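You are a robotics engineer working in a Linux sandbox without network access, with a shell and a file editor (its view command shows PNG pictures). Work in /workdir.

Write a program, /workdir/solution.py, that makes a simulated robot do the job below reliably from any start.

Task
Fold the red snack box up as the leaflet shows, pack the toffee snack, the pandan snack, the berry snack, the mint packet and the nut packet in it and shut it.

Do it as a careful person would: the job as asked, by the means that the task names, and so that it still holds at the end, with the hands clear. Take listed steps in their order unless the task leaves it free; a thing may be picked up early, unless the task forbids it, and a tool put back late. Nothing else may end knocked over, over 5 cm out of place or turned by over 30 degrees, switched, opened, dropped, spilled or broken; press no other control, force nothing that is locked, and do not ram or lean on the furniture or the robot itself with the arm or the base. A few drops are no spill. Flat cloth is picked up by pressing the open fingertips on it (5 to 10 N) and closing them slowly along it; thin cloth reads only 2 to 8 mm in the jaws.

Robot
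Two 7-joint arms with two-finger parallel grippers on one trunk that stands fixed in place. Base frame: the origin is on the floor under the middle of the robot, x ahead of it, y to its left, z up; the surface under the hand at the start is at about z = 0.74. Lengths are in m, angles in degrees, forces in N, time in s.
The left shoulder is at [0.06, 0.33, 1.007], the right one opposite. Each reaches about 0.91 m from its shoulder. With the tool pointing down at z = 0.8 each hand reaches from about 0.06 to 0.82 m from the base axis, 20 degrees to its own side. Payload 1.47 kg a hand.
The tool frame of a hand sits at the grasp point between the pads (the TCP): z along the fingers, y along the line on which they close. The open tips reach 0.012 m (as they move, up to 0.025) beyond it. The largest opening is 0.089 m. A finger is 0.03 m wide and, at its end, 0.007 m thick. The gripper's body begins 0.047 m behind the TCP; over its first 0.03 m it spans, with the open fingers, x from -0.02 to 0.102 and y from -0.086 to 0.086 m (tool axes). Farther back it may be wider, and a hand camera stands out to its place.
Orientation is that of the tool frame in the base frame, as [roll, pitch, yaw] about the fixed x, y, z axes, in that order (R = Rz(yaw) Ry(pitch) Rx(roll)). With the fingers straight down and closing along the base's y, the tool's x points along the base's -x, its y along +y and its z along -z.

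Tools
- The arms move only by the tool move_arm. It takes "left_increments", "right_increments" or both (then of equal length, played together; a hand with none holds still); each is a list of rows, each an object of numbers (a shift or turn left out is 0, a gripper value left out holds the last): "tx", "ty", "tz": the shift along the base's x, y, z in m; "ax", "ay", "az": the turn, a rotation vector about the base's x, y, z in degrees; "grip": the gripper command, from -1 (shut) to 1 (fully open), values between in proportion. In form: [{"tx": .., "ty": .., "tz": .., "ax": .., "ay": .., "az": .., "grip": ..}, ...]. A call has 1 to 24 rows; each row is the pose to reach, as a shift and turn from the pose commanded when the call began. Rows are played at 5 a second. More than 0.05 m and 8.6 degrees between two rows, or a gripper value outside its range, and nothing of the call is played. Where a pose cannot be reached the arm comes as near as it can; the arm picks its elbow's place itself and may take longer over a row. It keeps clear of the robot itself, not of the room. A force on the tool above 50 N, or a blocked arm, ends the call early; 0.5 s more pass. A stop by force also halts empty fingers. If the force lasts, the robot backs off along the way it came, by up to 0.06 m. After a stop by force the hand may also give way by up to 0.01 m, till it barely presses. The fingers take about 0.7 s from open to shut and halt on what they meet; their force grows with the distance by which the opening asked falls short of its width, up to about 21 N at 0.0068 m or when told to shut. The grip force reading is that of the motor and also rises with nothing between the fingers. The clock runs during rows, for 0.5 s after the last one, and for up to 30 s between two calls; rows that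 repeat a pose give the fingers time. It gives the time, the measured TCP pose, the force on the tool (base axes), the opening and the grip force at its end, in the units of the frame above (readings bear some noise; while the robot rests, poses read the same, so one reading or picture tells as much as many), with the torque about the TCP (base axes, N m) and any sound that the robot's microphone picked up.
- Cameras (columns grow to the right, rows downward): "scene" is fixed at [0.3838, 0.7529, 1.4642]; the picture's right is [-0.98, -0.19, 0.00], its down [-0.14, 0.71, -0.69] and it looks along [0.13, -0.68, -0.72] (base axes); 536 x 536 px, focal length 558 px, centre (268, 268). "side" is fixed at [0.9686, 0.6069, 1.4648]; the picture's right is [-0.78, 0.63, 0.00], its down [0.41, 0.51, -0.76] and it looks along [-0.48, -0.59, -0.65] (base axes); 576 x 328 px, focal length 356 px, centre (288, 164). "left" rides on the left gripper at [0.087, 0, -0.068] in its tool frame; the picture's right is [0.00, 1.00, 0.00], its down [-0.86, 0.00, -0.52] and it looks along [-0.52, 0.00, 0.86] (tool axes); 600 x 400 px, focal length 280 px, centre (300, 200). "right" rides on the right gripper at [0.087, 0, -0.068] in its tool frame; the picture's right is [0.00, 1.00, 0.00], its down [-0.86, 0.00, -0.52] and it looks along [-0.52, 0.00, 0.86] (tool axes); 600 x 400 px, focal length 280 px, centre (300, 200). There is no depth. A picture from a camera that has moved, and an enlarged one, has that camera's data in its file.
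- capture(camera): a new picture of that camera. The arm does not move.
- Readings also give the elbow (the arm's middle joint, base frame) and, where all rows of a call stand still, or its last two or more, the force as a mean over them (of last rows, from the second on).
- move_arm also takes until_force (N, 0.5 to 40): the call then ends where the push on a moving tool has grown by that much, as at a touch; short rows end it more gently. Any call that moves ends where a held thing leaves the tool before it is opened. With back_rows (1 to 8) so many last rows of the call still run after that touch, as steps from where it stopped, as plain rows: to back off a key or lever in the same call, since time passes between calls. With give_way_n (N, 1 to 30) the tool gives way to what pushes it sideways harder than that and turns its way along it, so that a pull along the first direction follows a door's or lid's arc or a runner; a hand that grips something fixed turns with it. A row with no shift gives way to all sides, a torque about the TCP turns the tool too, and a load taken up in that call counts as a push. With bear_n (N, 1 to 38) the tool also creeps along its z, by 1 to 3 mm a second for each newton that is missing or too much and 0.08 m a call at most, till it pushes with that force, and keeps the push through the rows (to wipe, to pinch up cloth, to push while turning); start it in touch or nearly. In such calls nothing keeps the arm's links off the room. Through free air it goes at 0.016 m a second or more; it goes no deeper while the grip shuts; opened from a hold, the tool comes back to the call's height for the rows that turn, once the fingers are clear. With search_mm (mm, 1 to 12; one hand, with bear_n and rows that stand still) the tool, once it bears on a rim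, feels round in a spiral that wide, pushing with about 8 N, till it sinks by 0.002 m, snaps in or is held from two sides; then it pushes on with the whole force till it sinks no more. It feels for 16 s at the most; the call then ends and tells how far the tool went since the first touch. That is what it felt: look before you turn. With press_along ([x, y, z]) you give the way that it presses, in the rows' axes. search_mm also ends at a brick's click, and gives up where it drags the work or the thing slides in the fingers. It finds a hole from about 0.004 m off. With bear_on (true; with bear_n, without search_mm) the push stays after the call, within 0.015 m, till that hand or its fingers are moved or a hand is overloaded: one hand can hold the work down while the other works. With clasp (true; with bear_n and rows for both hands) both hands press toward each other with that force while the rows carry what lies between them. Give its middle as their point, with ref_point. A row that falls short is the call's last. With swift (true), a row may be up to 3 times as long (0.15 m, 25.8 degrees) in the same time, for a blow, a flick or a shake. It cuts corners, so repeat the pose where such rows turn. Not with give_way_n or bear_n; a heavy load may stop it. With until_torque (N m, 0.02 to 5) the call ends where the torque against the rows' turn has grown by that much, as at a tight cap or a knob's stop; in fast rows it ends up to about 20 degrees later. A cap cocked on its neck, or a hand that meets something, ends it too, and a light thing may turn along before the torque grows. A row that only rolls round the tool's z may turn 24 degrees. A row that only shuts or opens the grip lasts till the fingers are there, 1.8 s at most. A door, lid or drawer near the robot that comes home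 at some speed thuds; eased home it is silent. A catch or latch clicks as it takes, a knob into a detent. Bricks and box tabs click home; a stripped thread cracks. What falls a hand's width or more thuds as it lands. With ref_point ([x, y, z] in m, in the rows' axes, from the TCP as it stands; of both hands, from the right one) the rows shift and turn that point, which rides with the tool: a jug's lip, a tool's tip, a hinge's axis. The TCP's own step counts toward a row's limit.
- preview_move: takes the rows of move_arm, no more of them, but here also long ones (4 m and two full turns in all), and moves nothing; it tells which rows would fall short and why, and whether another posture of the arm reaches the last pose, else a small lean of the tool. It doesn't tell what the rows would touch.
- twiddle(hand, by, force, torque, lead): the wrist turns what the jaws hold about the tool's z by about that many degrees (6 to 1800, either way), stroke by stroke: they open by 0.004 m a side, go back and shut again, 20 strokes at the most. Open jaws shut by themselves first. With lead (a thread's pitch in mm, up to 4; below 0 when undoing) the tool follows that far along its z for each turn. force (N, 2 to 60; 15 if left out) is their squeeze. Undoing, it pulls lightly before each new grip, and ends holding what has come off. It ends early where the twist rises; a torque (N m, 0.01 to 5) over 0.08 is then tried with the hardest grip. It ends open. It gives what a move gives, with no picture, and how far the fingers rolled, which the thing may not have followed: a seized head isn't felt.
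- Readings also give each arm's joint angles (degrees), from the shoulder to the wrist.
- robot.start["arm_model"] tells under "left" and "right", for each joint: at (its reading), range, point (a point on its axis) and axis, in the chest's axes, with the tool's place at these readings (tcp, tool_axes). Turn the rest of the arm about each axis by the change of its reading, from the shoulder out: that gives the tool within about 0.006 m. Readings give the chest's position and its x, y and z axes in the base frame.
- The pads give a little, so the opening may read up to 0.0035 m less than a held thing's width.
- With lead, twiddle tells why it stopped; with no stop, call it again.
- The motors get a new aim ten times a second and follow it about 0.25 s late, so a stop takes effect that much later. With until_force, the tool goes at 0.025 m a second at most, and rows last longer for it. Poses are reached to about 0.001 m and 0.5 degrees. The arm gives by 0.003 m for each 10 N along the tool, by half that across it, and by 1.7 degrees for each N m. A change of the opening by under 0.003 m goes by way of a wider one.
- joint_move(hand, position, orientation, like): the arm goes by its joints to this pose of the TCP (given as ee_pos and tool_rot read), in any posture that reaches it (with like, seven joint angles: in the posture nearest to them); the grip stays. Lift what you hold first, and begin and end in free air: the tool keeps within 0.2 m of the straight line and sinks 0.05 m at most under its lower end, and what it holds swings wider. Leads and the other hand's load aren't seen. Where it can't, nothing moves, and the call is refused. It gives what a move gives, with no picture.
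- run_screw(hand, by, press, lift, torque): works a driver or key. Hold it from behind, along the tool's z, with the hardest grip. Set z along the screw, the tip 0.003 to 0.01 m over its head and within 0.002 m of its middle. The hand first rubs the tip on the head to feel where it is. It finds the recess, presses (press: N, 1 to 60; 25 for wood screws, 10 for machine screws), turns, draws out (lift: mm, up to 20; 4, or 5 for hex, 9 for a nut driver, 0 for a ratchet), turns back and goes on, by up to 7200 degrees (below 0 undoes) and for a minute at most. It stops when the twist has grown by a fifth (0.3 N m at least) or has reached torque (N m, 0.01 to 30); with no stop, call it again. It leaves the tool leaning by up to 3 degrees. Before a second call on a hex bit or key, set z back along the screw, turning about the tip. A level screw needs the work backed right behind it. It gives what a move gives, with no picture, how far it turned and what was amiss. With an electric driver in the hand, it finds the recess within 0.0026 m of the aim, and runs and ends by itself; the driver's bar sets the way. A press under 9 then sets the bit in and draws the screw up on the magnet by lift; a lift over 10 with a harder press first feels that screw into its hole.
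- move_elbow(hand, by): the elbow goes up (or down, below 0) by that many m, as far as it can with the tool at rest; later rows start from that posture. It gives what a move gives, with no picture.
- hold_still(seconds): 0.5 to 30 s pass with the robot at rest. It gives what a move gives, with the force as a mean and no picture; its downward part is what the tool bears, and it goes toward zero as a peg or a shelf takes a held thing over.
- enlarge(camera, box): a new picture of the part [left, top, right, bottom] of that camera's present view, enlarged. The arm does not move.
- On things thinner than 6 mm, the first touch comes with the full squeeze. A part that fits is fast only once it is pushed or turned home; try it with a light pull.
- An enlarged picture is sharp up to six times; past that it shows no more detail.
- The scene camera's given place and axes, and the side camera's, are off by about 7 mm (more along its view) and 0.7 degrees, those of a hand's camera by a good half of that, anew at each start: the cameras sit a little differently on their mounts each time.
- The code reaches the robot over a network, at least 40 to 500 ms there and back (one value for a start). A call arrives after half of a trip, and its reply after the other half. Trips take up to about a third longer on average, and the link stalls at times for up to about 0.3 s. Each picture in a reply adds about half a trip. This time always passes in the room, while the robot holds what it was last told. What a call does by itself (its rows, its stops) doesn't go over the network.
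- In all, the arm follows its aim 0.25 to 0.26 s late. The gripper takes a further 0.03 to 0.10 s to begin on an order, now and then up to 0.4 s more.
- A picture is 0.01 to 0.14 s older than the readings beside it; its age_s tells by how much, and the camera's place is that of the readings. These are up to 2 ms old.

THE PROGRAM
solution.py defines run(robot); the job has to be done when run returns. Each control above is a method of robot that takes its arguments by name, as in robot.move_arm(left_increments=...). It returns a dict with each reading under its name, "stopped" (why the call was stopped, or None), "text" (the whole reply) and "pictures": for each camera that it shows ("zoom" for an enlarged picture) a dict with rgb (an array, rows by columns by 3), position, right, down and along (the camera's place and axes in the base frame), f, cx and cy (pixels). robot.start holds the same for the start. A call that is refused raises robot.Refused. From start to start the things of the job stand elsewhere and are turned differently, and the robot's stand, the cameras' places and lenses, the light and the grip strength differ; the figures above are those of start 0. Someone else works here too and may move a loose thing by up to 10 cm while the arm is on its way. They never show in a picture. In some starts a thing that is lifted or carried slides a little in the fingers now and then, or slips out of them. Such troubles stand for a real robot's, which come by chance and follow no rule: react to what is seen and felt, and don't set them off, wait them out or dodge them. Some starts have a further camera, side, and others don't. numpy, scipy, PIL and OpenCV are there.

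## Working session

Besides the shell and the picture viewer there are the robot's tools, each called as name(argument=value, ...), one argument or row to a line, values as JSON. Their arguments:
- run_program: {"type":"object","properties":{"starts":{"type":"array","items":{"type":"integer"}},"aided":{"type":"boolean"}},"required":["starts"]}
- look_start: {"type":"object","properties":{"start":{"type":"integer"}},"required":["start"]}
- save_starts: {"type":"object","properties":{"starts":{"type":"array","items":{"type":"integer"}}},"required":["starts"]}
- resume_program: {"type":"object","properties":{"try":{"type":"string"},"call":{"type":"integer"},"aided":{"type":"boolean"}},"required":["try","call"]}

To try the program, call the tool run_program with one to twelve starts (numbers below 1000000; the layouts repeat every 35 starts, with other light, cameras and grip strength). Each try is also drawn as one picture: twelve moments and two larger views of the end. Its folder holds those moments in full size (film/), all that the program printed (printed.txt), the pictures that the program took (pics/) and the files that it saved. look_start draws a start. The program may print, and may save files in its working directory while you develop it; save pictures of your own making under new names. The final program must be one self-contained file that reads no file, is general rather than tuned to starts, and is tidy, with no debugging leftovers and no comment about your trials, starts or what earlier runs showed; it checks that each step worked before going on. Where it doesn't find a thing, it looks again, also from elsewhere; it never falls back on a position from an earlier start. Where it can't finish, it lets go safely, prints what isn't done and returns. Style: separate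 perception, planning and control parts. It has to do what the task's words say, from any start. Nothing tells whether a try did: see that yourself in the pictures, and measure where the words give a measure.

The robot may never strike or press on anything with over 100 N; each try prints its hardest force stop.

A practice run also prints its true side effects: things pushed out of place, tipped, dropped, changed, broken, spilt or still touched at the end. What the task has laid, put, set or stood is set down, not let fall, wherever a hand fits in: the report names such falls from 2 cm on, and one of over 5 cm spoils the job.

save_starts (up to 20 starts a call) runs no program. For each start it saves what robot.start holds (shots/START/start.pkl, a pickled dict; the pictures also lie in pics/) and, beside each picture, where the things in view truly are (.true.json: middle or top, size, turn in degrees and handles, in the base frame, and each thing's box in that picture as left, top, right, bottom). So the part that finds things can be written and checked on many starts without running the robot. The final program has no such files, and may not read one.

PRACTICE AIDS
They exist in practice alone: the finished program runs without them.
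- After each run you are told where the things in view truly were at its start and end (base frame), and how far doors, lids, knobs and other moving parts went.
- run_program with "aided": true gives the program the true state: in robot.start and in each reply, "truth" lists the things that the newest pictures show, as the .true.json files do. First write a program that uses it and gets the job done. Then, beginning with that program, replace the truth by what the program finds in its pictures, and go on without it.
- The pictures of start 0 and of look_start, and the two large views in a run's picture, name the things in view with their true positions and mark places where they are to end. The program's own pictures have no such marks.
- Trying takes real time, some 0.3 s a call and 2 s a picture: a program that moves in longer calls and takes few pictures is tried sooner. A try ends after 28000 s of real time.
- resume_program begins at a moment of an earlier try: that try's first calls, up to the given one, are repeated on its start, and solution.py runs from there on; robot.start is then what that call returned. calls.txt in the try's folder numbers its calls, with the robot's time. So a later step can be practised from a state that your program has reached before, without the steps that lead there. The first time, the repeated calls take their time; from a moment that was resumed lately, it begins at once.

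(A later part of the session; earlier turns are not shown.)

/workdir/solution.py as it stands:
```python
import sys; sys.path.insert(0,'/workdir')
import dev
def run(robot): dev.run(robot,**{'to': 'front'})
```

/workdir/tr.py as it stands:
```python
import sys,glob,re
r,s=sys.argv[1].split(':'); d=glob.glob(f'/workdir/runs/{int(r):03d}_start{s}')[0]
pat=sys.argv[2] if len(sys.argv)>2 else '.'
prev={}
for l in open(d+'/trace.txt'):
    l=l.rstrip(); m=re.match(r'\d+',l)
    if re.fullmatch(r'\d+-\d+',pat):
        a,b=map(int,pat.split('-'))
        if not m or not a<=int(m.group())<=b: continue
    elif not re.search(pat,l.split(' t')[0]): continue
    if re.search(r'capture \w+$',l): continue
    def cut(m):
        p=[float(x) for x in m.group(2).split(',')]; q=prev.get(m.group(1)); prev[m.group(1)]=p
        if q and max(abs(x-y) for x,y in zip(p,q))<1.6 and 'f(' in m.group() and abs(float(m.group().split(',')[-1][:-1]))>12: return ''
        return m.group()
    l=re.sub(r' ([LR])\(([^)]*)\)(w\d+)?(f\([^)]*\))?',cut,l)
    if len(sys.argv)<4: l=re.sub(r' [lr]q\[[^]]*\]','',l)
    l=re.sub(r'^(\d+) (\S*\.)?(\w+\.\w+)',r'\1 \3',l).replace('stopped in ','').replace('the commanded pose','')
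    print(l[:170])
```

run_program(
  starts=[27,34,35,37,54],
  aided=true,
)

```text
start 27: the program ran to its end; ended at 380 s after 194 calls; force stops 1, the hardest at 50 N; side effects: none; picture: runs/067_start27/film.png
truly, at the start (base frame, m): red snack box middle [0.593, -0.135, 0.741], turned 12.0 degrees; toffee snack middle [0.76, -0.387, 0.749], turned -62.0 degrees; red snack box inside top [0.593, -0.134, 0.743], turned 12.0 degrees; pandan snack middle [0.574, -0.549, 0.749], turned 3.0 degrees; berry snack middle [0.653, -0.405, 0.749], turned 116.0 degrees; mint packet middle [0.488, 0.263, 0.749], turned -53.0 degrees; nut packet middle [0.697, 0.255, 0.75], turned -116.0 degrees; red snack box left lid wing middle [0.443, 0.052, 0.741], turned to 0.0 degrees (shut 90.0, open 0.0); red snack box lid middle [0.549, 0.071, 0.741], turned to 0.0 degrees (shut 90.0, open 0.0); red snack box left back ear middle [0.455, -0.055, 0.741], turned to 0.0 degrees (shut 90.0, open 0.0); red snack box lid flap middle [0.528, 0.167, 0.741], turned to 0.0 degrees (shut 90.0, open 0.0); red snack box back wall middle [0.57, -0.029, 0.741], turned to -0.0 degrees (shut 90.0, open 0.0); red snack box right lid wing middle [0.653, 0.097, 0.741], turned to 0.0 degrees (shut 90.0, open 0.0); red snack box left side middle [0.478, -0.16, 0.741], turned to 0.0 degrees (shut 90.0, open 0.0); red snack box right back ear middle [0.686, -0.005, 0.741], turned to 0.0 degrees (shut 90.0, open 0.0); red snack box left front ear middle [0.5, -0.265, 0.741], turned to -0.0 degrees (shut 90.0, open 0.0)
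truly, at the end (base frame, m): red snack box middle [0.495, -0.14, 0.741], turned 3.0 degrees; toffee snack middle [0.76, -0.387, 0.749], turned -62.0 degrees; red snack box inside top [0.495, -0.138, 0.743], turned 3.0 degrees; pandan snack middle [0.574, -0.549, 0.749], turned 3.0 degrees; berry snack middle [0.653, -0.405, 0.749], turned 116.0 degrees; mint packet middle [0.582, 0.28, 0.749], turned 0.0 degrees; nut packet middle [0.697, 0.255, 0.75], turned -116.0 degrees; red snack box wall top middle [0.5, -0.218, 0.795], turned to 79.5 degrees (shut 90.0, open 0.0); red snack box inner wall middle [0.5, -0.215, 0.77], turned to 99.6 degrees (shut 90.0, open 0.0); red snack box front wall middle [0.5, -0.222, 0.768], turned to 89.6 degrees (shut 90.0, open 0.0); red snack box right front ear middle [0.562, -0.215, 0.769], turned to 89.6 degrees (shut 90.0, open 0.0); red snack box left front ear middle [0.437, -0.222, 0.769], turned to 89.6 degrees (shut 90.0, open 0.0); red snack box lid middle [0.484, 0.071, 0.742], turned to -0.1 degrees (shut 90.0, open 0.0); red snack box right side middle [0.587, -0.135, 0.768], turned to 88.8 degrees (shut 90.0, open 0.0); red snack box left side middle [0.404, -0.145, 0.768], turned to 88.8 degrees (shut 90.0, open 0.0); red snack box lid flap middle [0.478, 0.169, 0.742], turned to 0.1 degrees (shut 90.0, open 0.0)
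truly, parts that move: red snack box left lid wing turns from 90 (shut) to 0 (open) degrees: 0 at the start, 0 to 0.1 on the way, 0.1 at the end; red snack box lid turns from 90 (shut) to 0 (open) degrees: 0 at the start, -0.1 to 0.1 on the way, -0.1 at the end; red snack box left back ear turns from 90 (shut) to 0 (open) degrees: 0 at the start, -10.4 to 143.2 on the way, 81.7 at the end; red snack box lid flap turns from 90 (shut) to 0 (open) degrees: 0 at the start, 0 to 0.1 on the way, 0.1 at the end; red snack box back wall turns from 90 (shut) to 0 (open) degrees: -0 at the start, -0.1 to 0.3 on the way, 0.1 at the end; red snack box right lid wing turns from 90 (shut) to 0 (open) degrees: 0 at the start, 0 to 0.2 on the way, 0.2 at the end; red snack box left side turns from 90 (shut) to 0 (open) degrees: 0 at the start, 0 to 139.7 on the way, 88.8 at the end; red snack box right back ear turns from 90 (shut) to 0 (open) degrees: 0 at the start, -27.9 to 147.7 on the way, 84.3 at the end

start 34: the program ran to its end; ended at 357 s after 192 calls; force stops 1, the hardest at 50 N; side effects: none; picture: runs/067_start34/film.png
truly, at the start (base frame, m): red snack box middle [0.526, 0.035, 0.741], turned 14.0 degrees; toffee snack middle [0.43, -0.242, 0.749], turned -57.0 degrees; red snack box inside top [0.525, 0.037, 0.743], turned 14.0 degrees; pandan snack middle [0.62, -0.362, 0.749], turned -91.0 degrees; berry snack middle [0.72, -0.28, 0.749], turned 113.0 degrees; mint packet middle [0.462, 0.462, 0.749], turned 78.0 degrees; nut packet middle [0.652, 0.445, 0.75], turned -36.0 degrees; red snack box lid middle [0.473, 0.239, 0.741], turned to 0.0 degrees (shut 90.0, open 0.0); red snack box inner wall middle [0.568, -0.127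, 0.741], turned to -0.0 degrees (shut 90.0, open 0.0); red snack box lid flap middle [0.449, 0.335, 0.741], turned to 0.0 degrees (shut 90.0, open 0.0); red snack box left front ear middle [0.438, -0.099, 0.741], turned to -0.0 degrees (shut 90.0, open 0.0); red snack box wall top middle [0.56, -0.099, 0.741], turned to -0.0 degrees (shut 90.0, open 0.0); red snack box left lid wing middle [0.368, 0.216, 0.741], turned to 0.0 degrees (shut 90.0, open 0.0); red snack box right lid wing middle [0.576, 0.269, 0.741], turned to 0.0 degrees (shut 90.0, open 0.0); red snack box back wall middle [0.499, 0.14, 0.741], turned to -0.0 degrees (shut 90.0, open 0.0); red snack box front wall middle [0.553, -0.07, 0.741], turned to -0.0 degrees (shut 90.0, open 0.0)
truly, at the end (base frame, m): red snack box middle [0.472, -0.009, 0.741], turned 0.0 degrees; toffee snack middle [0.454, -0.339, 0.749], turned 0.0 degrees; red snack box inside top [0.472, -0.007, 0.743], turned 0.0 degrees; pandan snack middle [0.62, -0.362, 0.749], turned -91.0 degrees; berry snack middle [0.72, -0.28, 0.749], turned 113.0 degrees; mint packet middle [0.462, 0.462, 0.749], turned 78.0 degrees; nut packet middle [0.652, 0.445, 0.75], turned -36.0 degrees; red snack box wall top middle [0.473, -0.087, 0.795], turned to 79.7 degrees (shut 90.0, open 0.0); red snack box inner wall middle [0.473, -0.084, 0.77], turned to 99.4 degrees (shut 90.0, open 0.0); red snack box front wall middle [0.473, -0.091, 0.768], turned to 89.6 degrees (shut 90.0, open 0.0); red snack box right front ear middle [0.535, -0.087, 0.769], turned to 89.6 degrees (shut 90.0, open 0.0); red snack box left front ear middle [0.41, -0.088, 0.769], turned to 89.6 degrees (shut 90.0, open 0.0); red snack box lid middle [0.471, 0.202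, 0.742], turned to -0.3 degrees (shut 90.0, open 0.0); red snack box right side middle [0.564, -0.008, 0.768], turned to 88.7 degrees (shut 90.0, open 0.0); red snack box left side middle [0.38, -0.009, 0.768], turned to 88.7 degrees (shut 90.0, open 0.0); red snack box lid flap middle [0.471, 0.301, 0.742], turned to 0.2 degrees (shut 90.0, open 0.0)
truly, parts that move: red snack box lid turns from 90 (shut) to 0 (open) degrees: 0 at the start, -0.3 to 0.1 on the way, -0.3 at the end; red snack box inner wall turns from 90 (shut) to 0 (open) degrees: -0 at the start, -0 to 124.2 on the way, 99.4 at the end; red snack box lid flap turns from 90 (shut) to 0 (open) degrees: 0 at the start, 0 to 0.2 on the way, 0.2 at the end; red snack box left front ear turns from 90 (shut) to 0 (open) degrees: -0 at the start, -35.8 to 140.6 on the way, 89.6 at the end; red snack box wall top turns from 90 (shut) to 0 (open) degrees: -0 at the start, -0 to 80.9 on the way, 79.7 at the end; red snack box left lid wing turns from 90 (shut) to 0 (open) degrees: 0 at the start, 0 to 0.2 on the way, 0.2 at the end; red snack box right lid wing turns from 90 (shut) to 0 (open) degrees: 0 at the start, 0 to 0.1 on the way, 0.1 at the end; red snack box back wall turns from 90 (shut) to 0 (open) degrees: -0 at the start, -0.1 to 0.4 on the way, 0.2 at the end

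start 35: the program ran to its end; ended at 518 s after 298 calls; force stops 1, the hardest at 52 N; side effects: none; picture: runs/067_start35/film.png
truly, at the start (base frame, m): red snack box middle [0.535, 0.119, 0.741], turned -176.0 degrees; toffee snack middle [0.687, -0.411, 0.749], turned 133.0 degrees; red snack box inside top [0.535, 0.117, 0.743], turned -176.0 degrees; pandan snack middle [0.433, -0.387, 0.749], turned -42.0 degrees; berry snack middle [0.43, -0.238, 0.749], turned 86.0 degrees; mint packet middle [0.369, 0.374, 0.749], turned 16.0 degrees; nut packet middle [0.721, 0.301, 0.75], turned 128.0 degrees; red snack box right lid wing middle [0.442, -0.103, 0.741], turned to 0.0 degrees (shut 90.0, open 0.0); red snack box right front ear middle [0.41, 0.218, 0.741], turned to -0.0 degrees (shut 90.0, open 0.0); red snack box front wall middle [0.528, 0.227, 0.741], turned to -0.0 degrees (shut 90.0, open 0.0); red snack box wall top middle [0.526, 0.256, 0.741], turned to -0.0 degrees (shut 90.0, open 0.0); red snack box inner wall middle [0.524, 0.286, 0.741], turned to -0.0 degrees (shut 90.0, open 0.0); red snack box lid flap middle [0.556, -0.19, 0.741], turned to 0.0 degrees (shut 90.0, open 0.0); red snack box lid middle [0.549, -0.092, 0.741], turned to 0.0 degrees (shut 90.0, open 0.0); red snack box right back ear middle [0.424, 0.003, 0.741], turned to 0.0 degrees (shut 90.0, open 0.0); red snack box right side middle [0.417, 0.111, 0.741], turned to 0.0 degrees (shut 90.0, open 0.0)
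truly, at the end (base frame, m): red snack box middle [0.42, 0.128, 0.741], turned -176.0 degrees; toffee snack middle [0.687, -0.411, 0.749], turned 133.0 degrees; red snack box inside top [0.42, 0.126, 0.743], turned -176.0 degrees; pandan snack middle [0.433, -0.387, 0.749], turned -42.0 degrees; berry snack middle [0.52, -0.34, 0.749], turned -90.0 degrees; mint packet middle [0.369, 0.374, 0.749], turned 16.0 degrees; nut packet middle [0.721, 0.301, 0.75], turned 128.0 degrees; red snack box wall top middle [0.415, 0.206, 0.795], turned to 88.1 degrees (shut 90.0, open 0.0); red snack box inner wall middle [0.415, 0.203, 0.769], turned to 91.1 degrees (shut 90.0, open 0.0); red snack box front wall middle [0.415, 0.21, 0.768], turned to 89.5 degrees (shut 90.0, open 0.0); red snack box right front ear middle [0.353, 0.202, 0.768], turned to 89.6 degrees (shut 90.0, open 0.0); red snack box left front ear middle [0.477, 0.21, 0.768], turned to 89.6 degrees (shut 90.0, open 0.0); red snack box right side middle [0.329, 0.122, 0.768], turned to 89.8 degrees (shut 90.0, open 0.0); red snack box lid middle [0.433, -0.083, 0.742], turned to -0.1 degrees (shut 90.0, open 0.0); red snack box left side middle [0.512, 0.134, 0.768], turned to 89.8 degrees (shut 90.0, open 0.0); red snack box lid flap middle [0.44, -0.181, 0.742], turned to 0.3 degrees (shut 90.0, open 0.0)
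truly, parts that move: red snack box right lid wing turns from 90 (shut) to 0 (open) degrees: 0 at the start, 0 to 0.2 on the way, 0.2 at the end; red snack box right front ear turns from 90 (shut) to 0 (open) degrees: -0 at the start, -36.3 to 140.1 on the way, 89.6 at the end; red snack box front wall turns from 90 (shut) to 0 (open) degrees: -0 at the start, -0 to 93.1 on the way, 89.5 at the end; red snack box wall top turns from 90 (shut) to 0 (open) degrees: -0 at the start, -0 to 98.2 on the way, 88.1 at the end; red snack box inner wall turns from 90 (shut) to 0 (open) degrees: -0 at the start, -0 to 108.6 on the way, 91.1 at the end; red snack box lid flap turns from 90 (shut) to 0 (open) degrees: 0 at the start, 0 to 0.4 on the way, 0.3 at the end; red snack box lid turns from 90 (shut) to 0 (open) degrees: 0 at the start, -0.2 to 0.1 on the way, -0.1 at the end; red snack box right back ear turns from 90 (shut) to 0 (open) degrees: 0 at the start, -36.2 to 148.7 on the way, 84.5 at the end

start 37: the program ran to its end; ended at 408 s after 242 calls; force stops 0; side effects: none; picture: runs/067_start37/film.png
truly, at the start (base frame, m): red snack box middle [0.625, 0.04, 0.741], turned 9.0 degrees; toffee snack middle [0.509, -0.27, 0.749], turned -83.0 degrees; red snack box inside top [0.625, 0.041, 0.743], turned 9.0 degrees; pandan snack middle [0.57, -0.26, 0.749], turned -90.0 degrees; berry snack middle [0.659, -0.216, 0.749], turned 22.0 degrees; mint packet middle [0.547, 0.504, 0.749], turned -172.0 degrees; nut packet middle [0.762, 0.514, 0.75], turned 53.0 degrees; red snack box left lid wing middle [0.485, 0.235, 0.741], turned to 0.0 degrees (shut 90.0, open 0.0); red snack box lid middle [0.592, 0.248, 0.741], turned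 to 0.0 degrees (shut 90.0, open 0.0); red snack box left back ear middle [0.492, 0.127, 0.741], turned to 0.0 degrees (shut 90.0, open 0.0); red snack box lid flap middle [0.576, 0.346, 0.741], turned to 0.0 degrees (shut 90.0, open 0.0); red snack box back wall middle [0.608, 0.147, 0.741], turned to -0.0 degrees (shut 90.0, open 0.0); red snack box left front ear middle [0.526, -0.085, 0.741], turned to -0.0 degrees (shut 90.0, open 0.0); red snack box right lid wing middle [0.697, 0.269, 0.741], turned to 0.0 degrees (shut 90.0, open 0.0); red snack box left side middle [0.508, 0.021, 0.741], turned to 0.0 degrees (shut 90.0, open 0.0); red snack box wall top middle [0.647, -0.097, 0.741], turned to -0.0 degrees (shut 90.0, open 0.0)
truly, at the end (base frame, m): red snack box middle [0.481, -0.014, 0.741], turned -1.0 degrees; toffee snack middle [0.502, -0.38, 0.749], turned 0.0 degrees; red snack box inside top [0.481, -0.013, 0.743], turned -1.0 degrees; pandan snack middle [0.642, -0.34, 0.749], turned 90.0 degrees; berry snack middle [0.659, -0.216, 0.749], turned 22.0 degrees; mint packet middle [0.547, 0.504, 0.749], turned -172.0 degrees; nut packet middle [0.762, 0.514, 0.75], turned 53.0 degrees; red snack box wall top middle [0.48, -0.093, 0.794], turned to 93.5 degrees (shut 90.0, open 0.0); red snack box inner wall middle [0.48, -0.089, 0.768], turned to 85.7 degrees (shut 90.0, open 0.0); red snack box front wall middle [0.48, -0.096, 0.768], turned to 89.5 degrees (shut 90.0, open 0.0); red snack box right front ear middle [0.543, -0.094, 0.768], turned to 89.6 degrees (shut 90.0, open 0.0); red snack box left front ear middle [0.418, -0.092, 0.768], turned to 89.6 degrees (shut 90.0, open 0.0); red snack box lid middle [0.484, 0.197, 0.742], turned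 to -0.1 degrees (shut 90.0, open 0.0); red snack box right side middle [0.573, -0.015, 0.768], turned to 89.7 degrees (shut 90.0, open 0.0); red snack box left side middle [0.39, -0.013, 0.768], turned to 89.8 degrees (shut 90.0, open 0.0); red snack box lid flap middle [0.485, 0.295, 0.742], turned to 0.2 degrees (shut 90.0, open 0.0)
truly, parts that move: red snack box left lid wing turns from 90 (shut) to 0 (open) degrees: 0 at the start, 0 to 0.2 on the way, 0.2 at the end; red snack box lid turns from 90 (shut) to 0 (open) degrees: 0 at the start, -0.1 to 0.1 on the way, -0.1 at the end; red snack box left back ear turns from 90 (shut) to 0 (open) degrees: 0 at the start, -42.2 to 145.3 on the way, 82.1 at the end; red snack box lid flap turns from 90 (shut) to 0 (open) degrees: 0 at the start, 0 to 0.3 on the way, 0.2 at the end; red snack box back wall turns from 90 (shut) to 0 (open) degrees: -0 at the start, -0.1 to 2.6 on the way, 0.1 at the end; red snack box left front ear turns from 90 (shut) to 0 (open) degrees: -0 at the start, -42.2 to 141.8 on the way, 89.6 at the end; red snack box right lid wing turns from 90 (shut) to 0 (open) degrees: 0 at the start, 0 to 0.2 on the way, 0.2 at the end; red snack box left side turns from 90 (shut) to 0 (open) degrees: 0 at the start, 0 to 150.4 on the way, 89.8 at the end

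start 54: the program ran to its end; ended at 378 s after 214 calls; force stops 1, the hardest at 50 N; side effects: none; picture: runs/067_start54/film.png
truly, at the start (base frame, m): red snack box middle [0.603, -0.002, 0.741], turned 11.0 degrees; toffee snack middle [0.507, -0.207, 0.749], turned -94.0 degrees; red snack box inside top [0.603, 0.0, 0.743], turned 11.0 degrees; pandan snack middle [0.674, -0.269, 0.749], turned -86.0 degrees; berry snack middle [0.804, -0.254, 0.749], turned 1.0 degrees; mint packet middle [0.533, 0.402, 0.749], turned -75.0 degrees; nut packet middle [0.619, 0.438, 0.75], turned -38.0 degrees; red snack box left front ear middle [0.509, -0.13, 0.741], turned to -0.0 degrees (shut 90.0, open 0.0); red snack box left side middle [0.487, -0.025, 0.741], turned to 0.0 degrees (shut 90.0, open 0.0); red snack box left lid wing middle [0.456, 0.188, 0.741], turned to 0.0 degrees (shut 90.0, open 0.0); red snack box left back ear middle [0.466, 0.08, 0.741], turned to 0.0 degrees (shut 90.0, open 0.0); red snack box front wall middle [0.625, -0.108, 0.741], turned to -0.0 degrees (shut 90.0, open 0.0); red snack box wall top middle [0.63, -0.137, 0.741], turned to -0.0 degrees (shut 90.0, open 0.0); red snack box inner wall middle [0.636, -0.166, 0.741], turned to -0.0 degrees (shut 90.0, open 0.0); red snack box lid middle [0.562, 0.205, 0.741], turned to -0.0 degrees (shut 90.0, open 0.0); red snack box back wall middle [0.582, 0.104, 0.741], turned to -0.0 degrees (shut 90.0, open 0.0)
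truly, at the end (base frame, m): red snack box middle [0.544, -0.078, 0.741], turned 2.0 degrees; toffee snack middle [0.548, -0.339, 0.749], turned -180.0 degrees; red snack box inside top [0.544, -0.076, 0.743], turned 2.0 degrees; pandan snack middle [0.67, -0.38, 0.749], turned -1.0 degrees; berry snack middle [0.804, -0.254, 0.749], turned 1.0 degrees; mint packet middle [0.533, 0.402, 0.749], turned -75.0 degrees; nut packet middle [0.619, 0.438, 0.75], turned -38.0 degrees; red snack box wall top middle [0.547, -0.157, 0.795], turned to 81.5 degrees (shut 90.0, open 0.0); red snack box inner wall middle [0.547, -0.153, 0.769], turned to 97.6 degrees (shut 90.0, open 0.0); red snack box front wall middle [0.547, -0.16, 0.768], turned to 89.5 degrees (shut 90.0, open 0.0); red snack box right front ear middle [0.61, -0.154, 0.769], turned to 89.6 degrees (shut 90.0, open 0.0); red snack box left front ear middle [0.484, -0.159, 0.769], turned to 89.6 degrees (shut 90.0, open 0.0); red snack box lid middle [0.538, 0.133, 0.742], turned to -0.1 degrees (shut 90.0, open 0.0); red snack box right side middle [0.636, -0.075, 0.768], turned to 88.8 degrees (shut 90.0, open 0.0); red snack box left side middle [0.452, -0.081, 0.768], turned to 88.8 degrees (shut 90.0, open 0.0); red snack box lid flap middle [0.534, 0.231, 0.742], turned to 0.1 degrees (shut 90.0, open 0.0)
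truly, parts that move: red snack box left front ear turns from 90 (shut) to 0 (open) degrees: -0 at the start, -21.9 to 139.4 on the way, 89.6 at the end; red snack box left side turns from 90 (shut) to 0 (open) degrees: 0 at the start, 0 to 144.2 on the way, 88.8 at the end; red snack box left lid wing turns from 90 (shut) to 0 (open) degrees: 0 at the start, 0 to 0.1 on the way, 0.1 at the end; red snack box left back ear turns from 90 (shut) to 0 (open) degrees: 0 at the start, -21.9 to 145.4 on the way, 82.5 at the end; red snack box front wall turns from 90 (shut) to 0 (open) degrees: -0 at the start, -0 to 93.8 on the way, 89.5 at the end; red snack box wall top turns from 90 (shut) to 0 (open) degrees: -0 at the start, -0 to 81.5 on the way, 81.5 at the end; red snack box inner wall turns from 90 (shut) to 0 (open) degrees: -0 at the start, -0 to 123.6 on the way, 97.6 at the end; red snack box lid turns from 90 (shut) to 0 (open) degrees: -0 at the start, -0.2 to -0 on the way, -0.1 at the end
```

```bash
cd /workdir; for s in 27 34 35 37 54; do echo $s; python tr.py 67:$s '_roll' | tail -8 | cut -c1-150; grep -c _press_home runs/067_start$s/trace.txt; tail -1 runs/067_start$s/trace.txt; done
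```

```text
27
170 _roll._call t342 R(2,-49,88.6)f(1.7,1.0,4.9) I=17 T=49 F=81 rfe=88
171 _roll._call t343 R(2,-42,75.5)f(-0.0,1.8,5.9) I=23 T=57 rfe=90 lfe=92
172 _roll._call t345 R(2,-34,64.2)f(-2.0,1.6,9.3) I=38 T=51 F=87 rfe=98 lfe=100
173 _roll._call t346 R(2,-31,55.1)f(-4.8,0.3,19.0) I=57 T=45 F=91 rfe=103 lfe=105 rs=84
174 _roll._call t348 R(1,-33,34.1)f(0.0,0.6,2.1) I=84 T=52 F=88 rfe=89 lfe=89
175 _roll._call t349 R(1,-42,24.8)f(-1.5,8.1,5.5) I=100
176 _roll._call t350 R(1,-51,21.0)f(-0.0,10.5,1.7) I=110 T=55 F=89 rs=87
177 _roll._call t352 R(-1,-57,28.8)f(0.3,6.9,-0.1) T=57 I=116
9
== front lbe=82 ls=89 rbe=84 lfe=90 F=90 T=80 I=100 rfe=90 rs=89
34
169 _roll._call t323 R(0,-32,60.8)f(-0.4,1.3,6.3) I=53 F=91 lfe=96 rfe=96
170 _roll._call t324 R(2,-28,49.9)f(0.4,-0.5,10.4) I=84 T=28 rfe=93 lfe=93 ls=82
171 _roll._call t325 R(3,-27,40.5)f(-1.3,1.8,17.7) I=94 rs=82
172 _roll._call t326 R(3,-32,33.4)f(-1.8,11.8,19.0) I=103 T=31 F=89 rfe=89 lfe=89
173 _roll._call t328 L(0,35,9.6)f(-0.8,0.4,3.2) R(2,-36,32.1)f(0.4,0.8,2.1) STOP row 3 (left hand): the force on the tool passed its limit at 50 N  bo
174 _recover._call t329 R(2,-37,30.8)f(-0.4,2.4,2.1) I=102
175 _roll._call t331 R(2,-48,22.9)f(0.5,13.3,8.1) box[0.473, -0.007, 0.741]1/0 I=112 T=42
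176 _roll._call t332 R(-0,-55,26.1)f(1.3,8.6,-0.9) box[0.472, -0.009, 0.741]0/0 I=115 T=45 ls=87
8
== front I=99 lfe=90 T=80 F=90 lbe=83 rbe=82 ls=89 rfe=90 rs=89
35
244 _roll._call t437 L(3,-34,47.8)f(-8.6,-4.6,36.6) I=83 T=38 F=75
245 _roll._call t438 L(4,-33,48.2)f(-2.8,-1.0,7.6) R(3,35,9.8)f(-2.2,1.9,4.1) STOP row 3 (left hand): the force on the tool passed its limit at 52 N  
262 _roll._call t467 L(0,-44,57.8)f(0.7,0.1,1.9) R(1,32,9.2)f(-5.8,1.9,23.4) I=50 T=63 F=72 rfe=88 lfe=88 rs=88
263 _roll._call t468 L(1,-36,48.6)f(-1.1,-1.4,9.3) I=71 T=51 F=76 rs=90
264 _roll._call t470 L(2,-31,32.7)f(2.6,2.9,2.4) I=86 T=49 F=84
265 _roll._call t471 L(-0,-46,20.3)f(1.0,2.4,-0.7) box[0.421, 0.112, 0.741]-177/0 T=74 F=88
266 _roll._call t472 L(-0,-52,18.8)f(-2.1,8.7,2.8) I=87 T=80
267 _roll._call t474 L(-0,-56,27.9)f(0.7,8.7,0.9) R(2,30,9.2)f(-2.2,-2.5,20.1) box[0.421, 0.115, 0.741]-177/0
64
== front rfe=90 F=90 T=88 I=91 rbe=84 rs=90 lfe=90 lbe=82 ls=90
37
186 _roll._call t337 R(0,-47,85.7)f(-0.2,0.4,4.3) T=55 F=80 lfe=88 rfe=87
187 _roll._call t338 R(1,-39,73.0)f(-1.0,1.8,4.8) I=18 T=64 F=82 rfe=93 lfe=91
188 _roll._call t340 R(1,-33,61.0)f(0.3,0.5,6.6) I=27 T=66 F=87 rfe=100 lfe=98 ls=85
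189 _roll._call t341 R(2,-29,50.9)f(-2.2,-1.9,10.6) I=40 F=91 rfe=102 lfe=100 ls=88
190 _roll._call t342 R(0,-31,32.8)f(-0.6,1.0,3.4) T=92 lfe=92 rfe=90 ls=90
191 _roll._call t343 R(0,-42,22.4)f(-0.4,3.1,3.4) I=56 T=97 F=89 lfe=90
192 _roll._call t344 R(0,-46,20.3)f(1.8,10.7,1.9) I=63
193 _roll._call t346 R(-2,-50,28.4)f(0.4,10.4,-0.1) box[0.483, -0.007, 0.741]1/0
41
== front lbe=82 lfe=90 ls=90 T=94 I=86 F=90 rbe=83 rfe=90 rs=90
54
174 _roll._call t324 R(1,-33,62.3)f(-1.9,0.3,8.1) I=64 T=28 F=91 lfe=96 rfe=96 ls=80
175 _roll._call t325 R(4,-30,55.4)f(-1.7,-3.0,16.1) I=86 T=18 rfe=93 lfe=93
176 _roll._call t326 R(5,-28,47.0)f(-3.7,0.0,25.7) I=96 ls=81
177 _roll._call t328 R(6,-31,40.2)f(-2.6,11.1,26.8) I=102 T=22 F=89 rfe=89 lfe=89
178 _roll._call t329 R(5,-35,35.6)f(0.8,19.9,21.3) I=106 T=27 ls=83
179 _roll._call t330 R(5,-38,35.1)f(-1.0,1.1,2.5) STOP row 2 (left hand): the force on the tool passed its limit at 50 N  box[0.544, -0.068, 0.741]3/0
180 _recover._call t332 L(1,32,9.1)f(-2.6,-0.6,22.8) R(5,-39,34.8)f(1.0,3.1,2.0)
181 _roll._call t334 L(1,30,9.3)f(-1.9,-3.7,23.1) R(2,-51,30.4)f(2.5,11.6,3.2) box[0.544, -0.072, 0.741]2/0 I=114 T=31
25
== front lfe=90 ls=89 lbe=82 F=90 T=82 I=98 rbe=82 rfe=90 rs=89
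```

```bash
cd /workdir && diff -r old/src_066 src; ls; cat build.py
```

```text
diff -r old/src_066/c_planning.py src/c_planning.py
147c147
<               Bend("far wing", True, (-15, 220, 28), 0.034, 14, 160, (0, 10), 86),
---
>               Bend("far wing", True, (-15, 220, 28), 0.034, 14, 160, (0, 15), 86),
217c217
<     lag = np.interp(rolled_angle(box), [30, 70], [0, 18])
---
>     lag = np.interp(rolled_angle(box), [30, 70], [9, 18])
220c220
<     return [Pose.at(box.place(0, y - np.interp(z, [29, 55], [0, lag]), z), box.heading(0, -1), box.way(0, -lean), part)
---
>     return [Pose.at(box.place(0, y - np.interp(z, [29, 55, 75, 95], [0, lag, lag, 0]), z), box.heading(0, -1), box.way(0, -lean), part)
__pycache__
build.py
data.py
dev.py
ed.py
ev_snack.py
exps.py
lay.py
lib.py
old
ortho.py
pics
prog.py
runs
sheet.py
shots
sm.py
solution.py
src
start0
t.py
tr.py
trq.sh
trr.sh
vt.py
import glob,sys
code='\n\n'.join(open(f).read() for f in sorted(glob.glob('/workdir/src/*.py')))
open('/workdir/prog.py','w').write(code)
if sys.argv[1:]==['final']: open('/workdir/solution.py','w').write(code)
else:
    a=dict(x.split('=') for x in sys.argv[1:])
    open('/workdir/solution.py','w').write(f"import sys; sys.path.insert(0,'/workdir')\nimport dev\ndef run(robot): dev.run(robot,**{a!r})\n")
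    if 'at' in a:
        import pickle,prog
        r,ph=a['at'].split(':')
        for d in glob.glob(f'/workdir/runs/{int(r):03d}_*/state_{ph}.pkl'): print('resume',d.split('/')[-2],'call',pickle.load(open(d,'rb'))['calls'])
```

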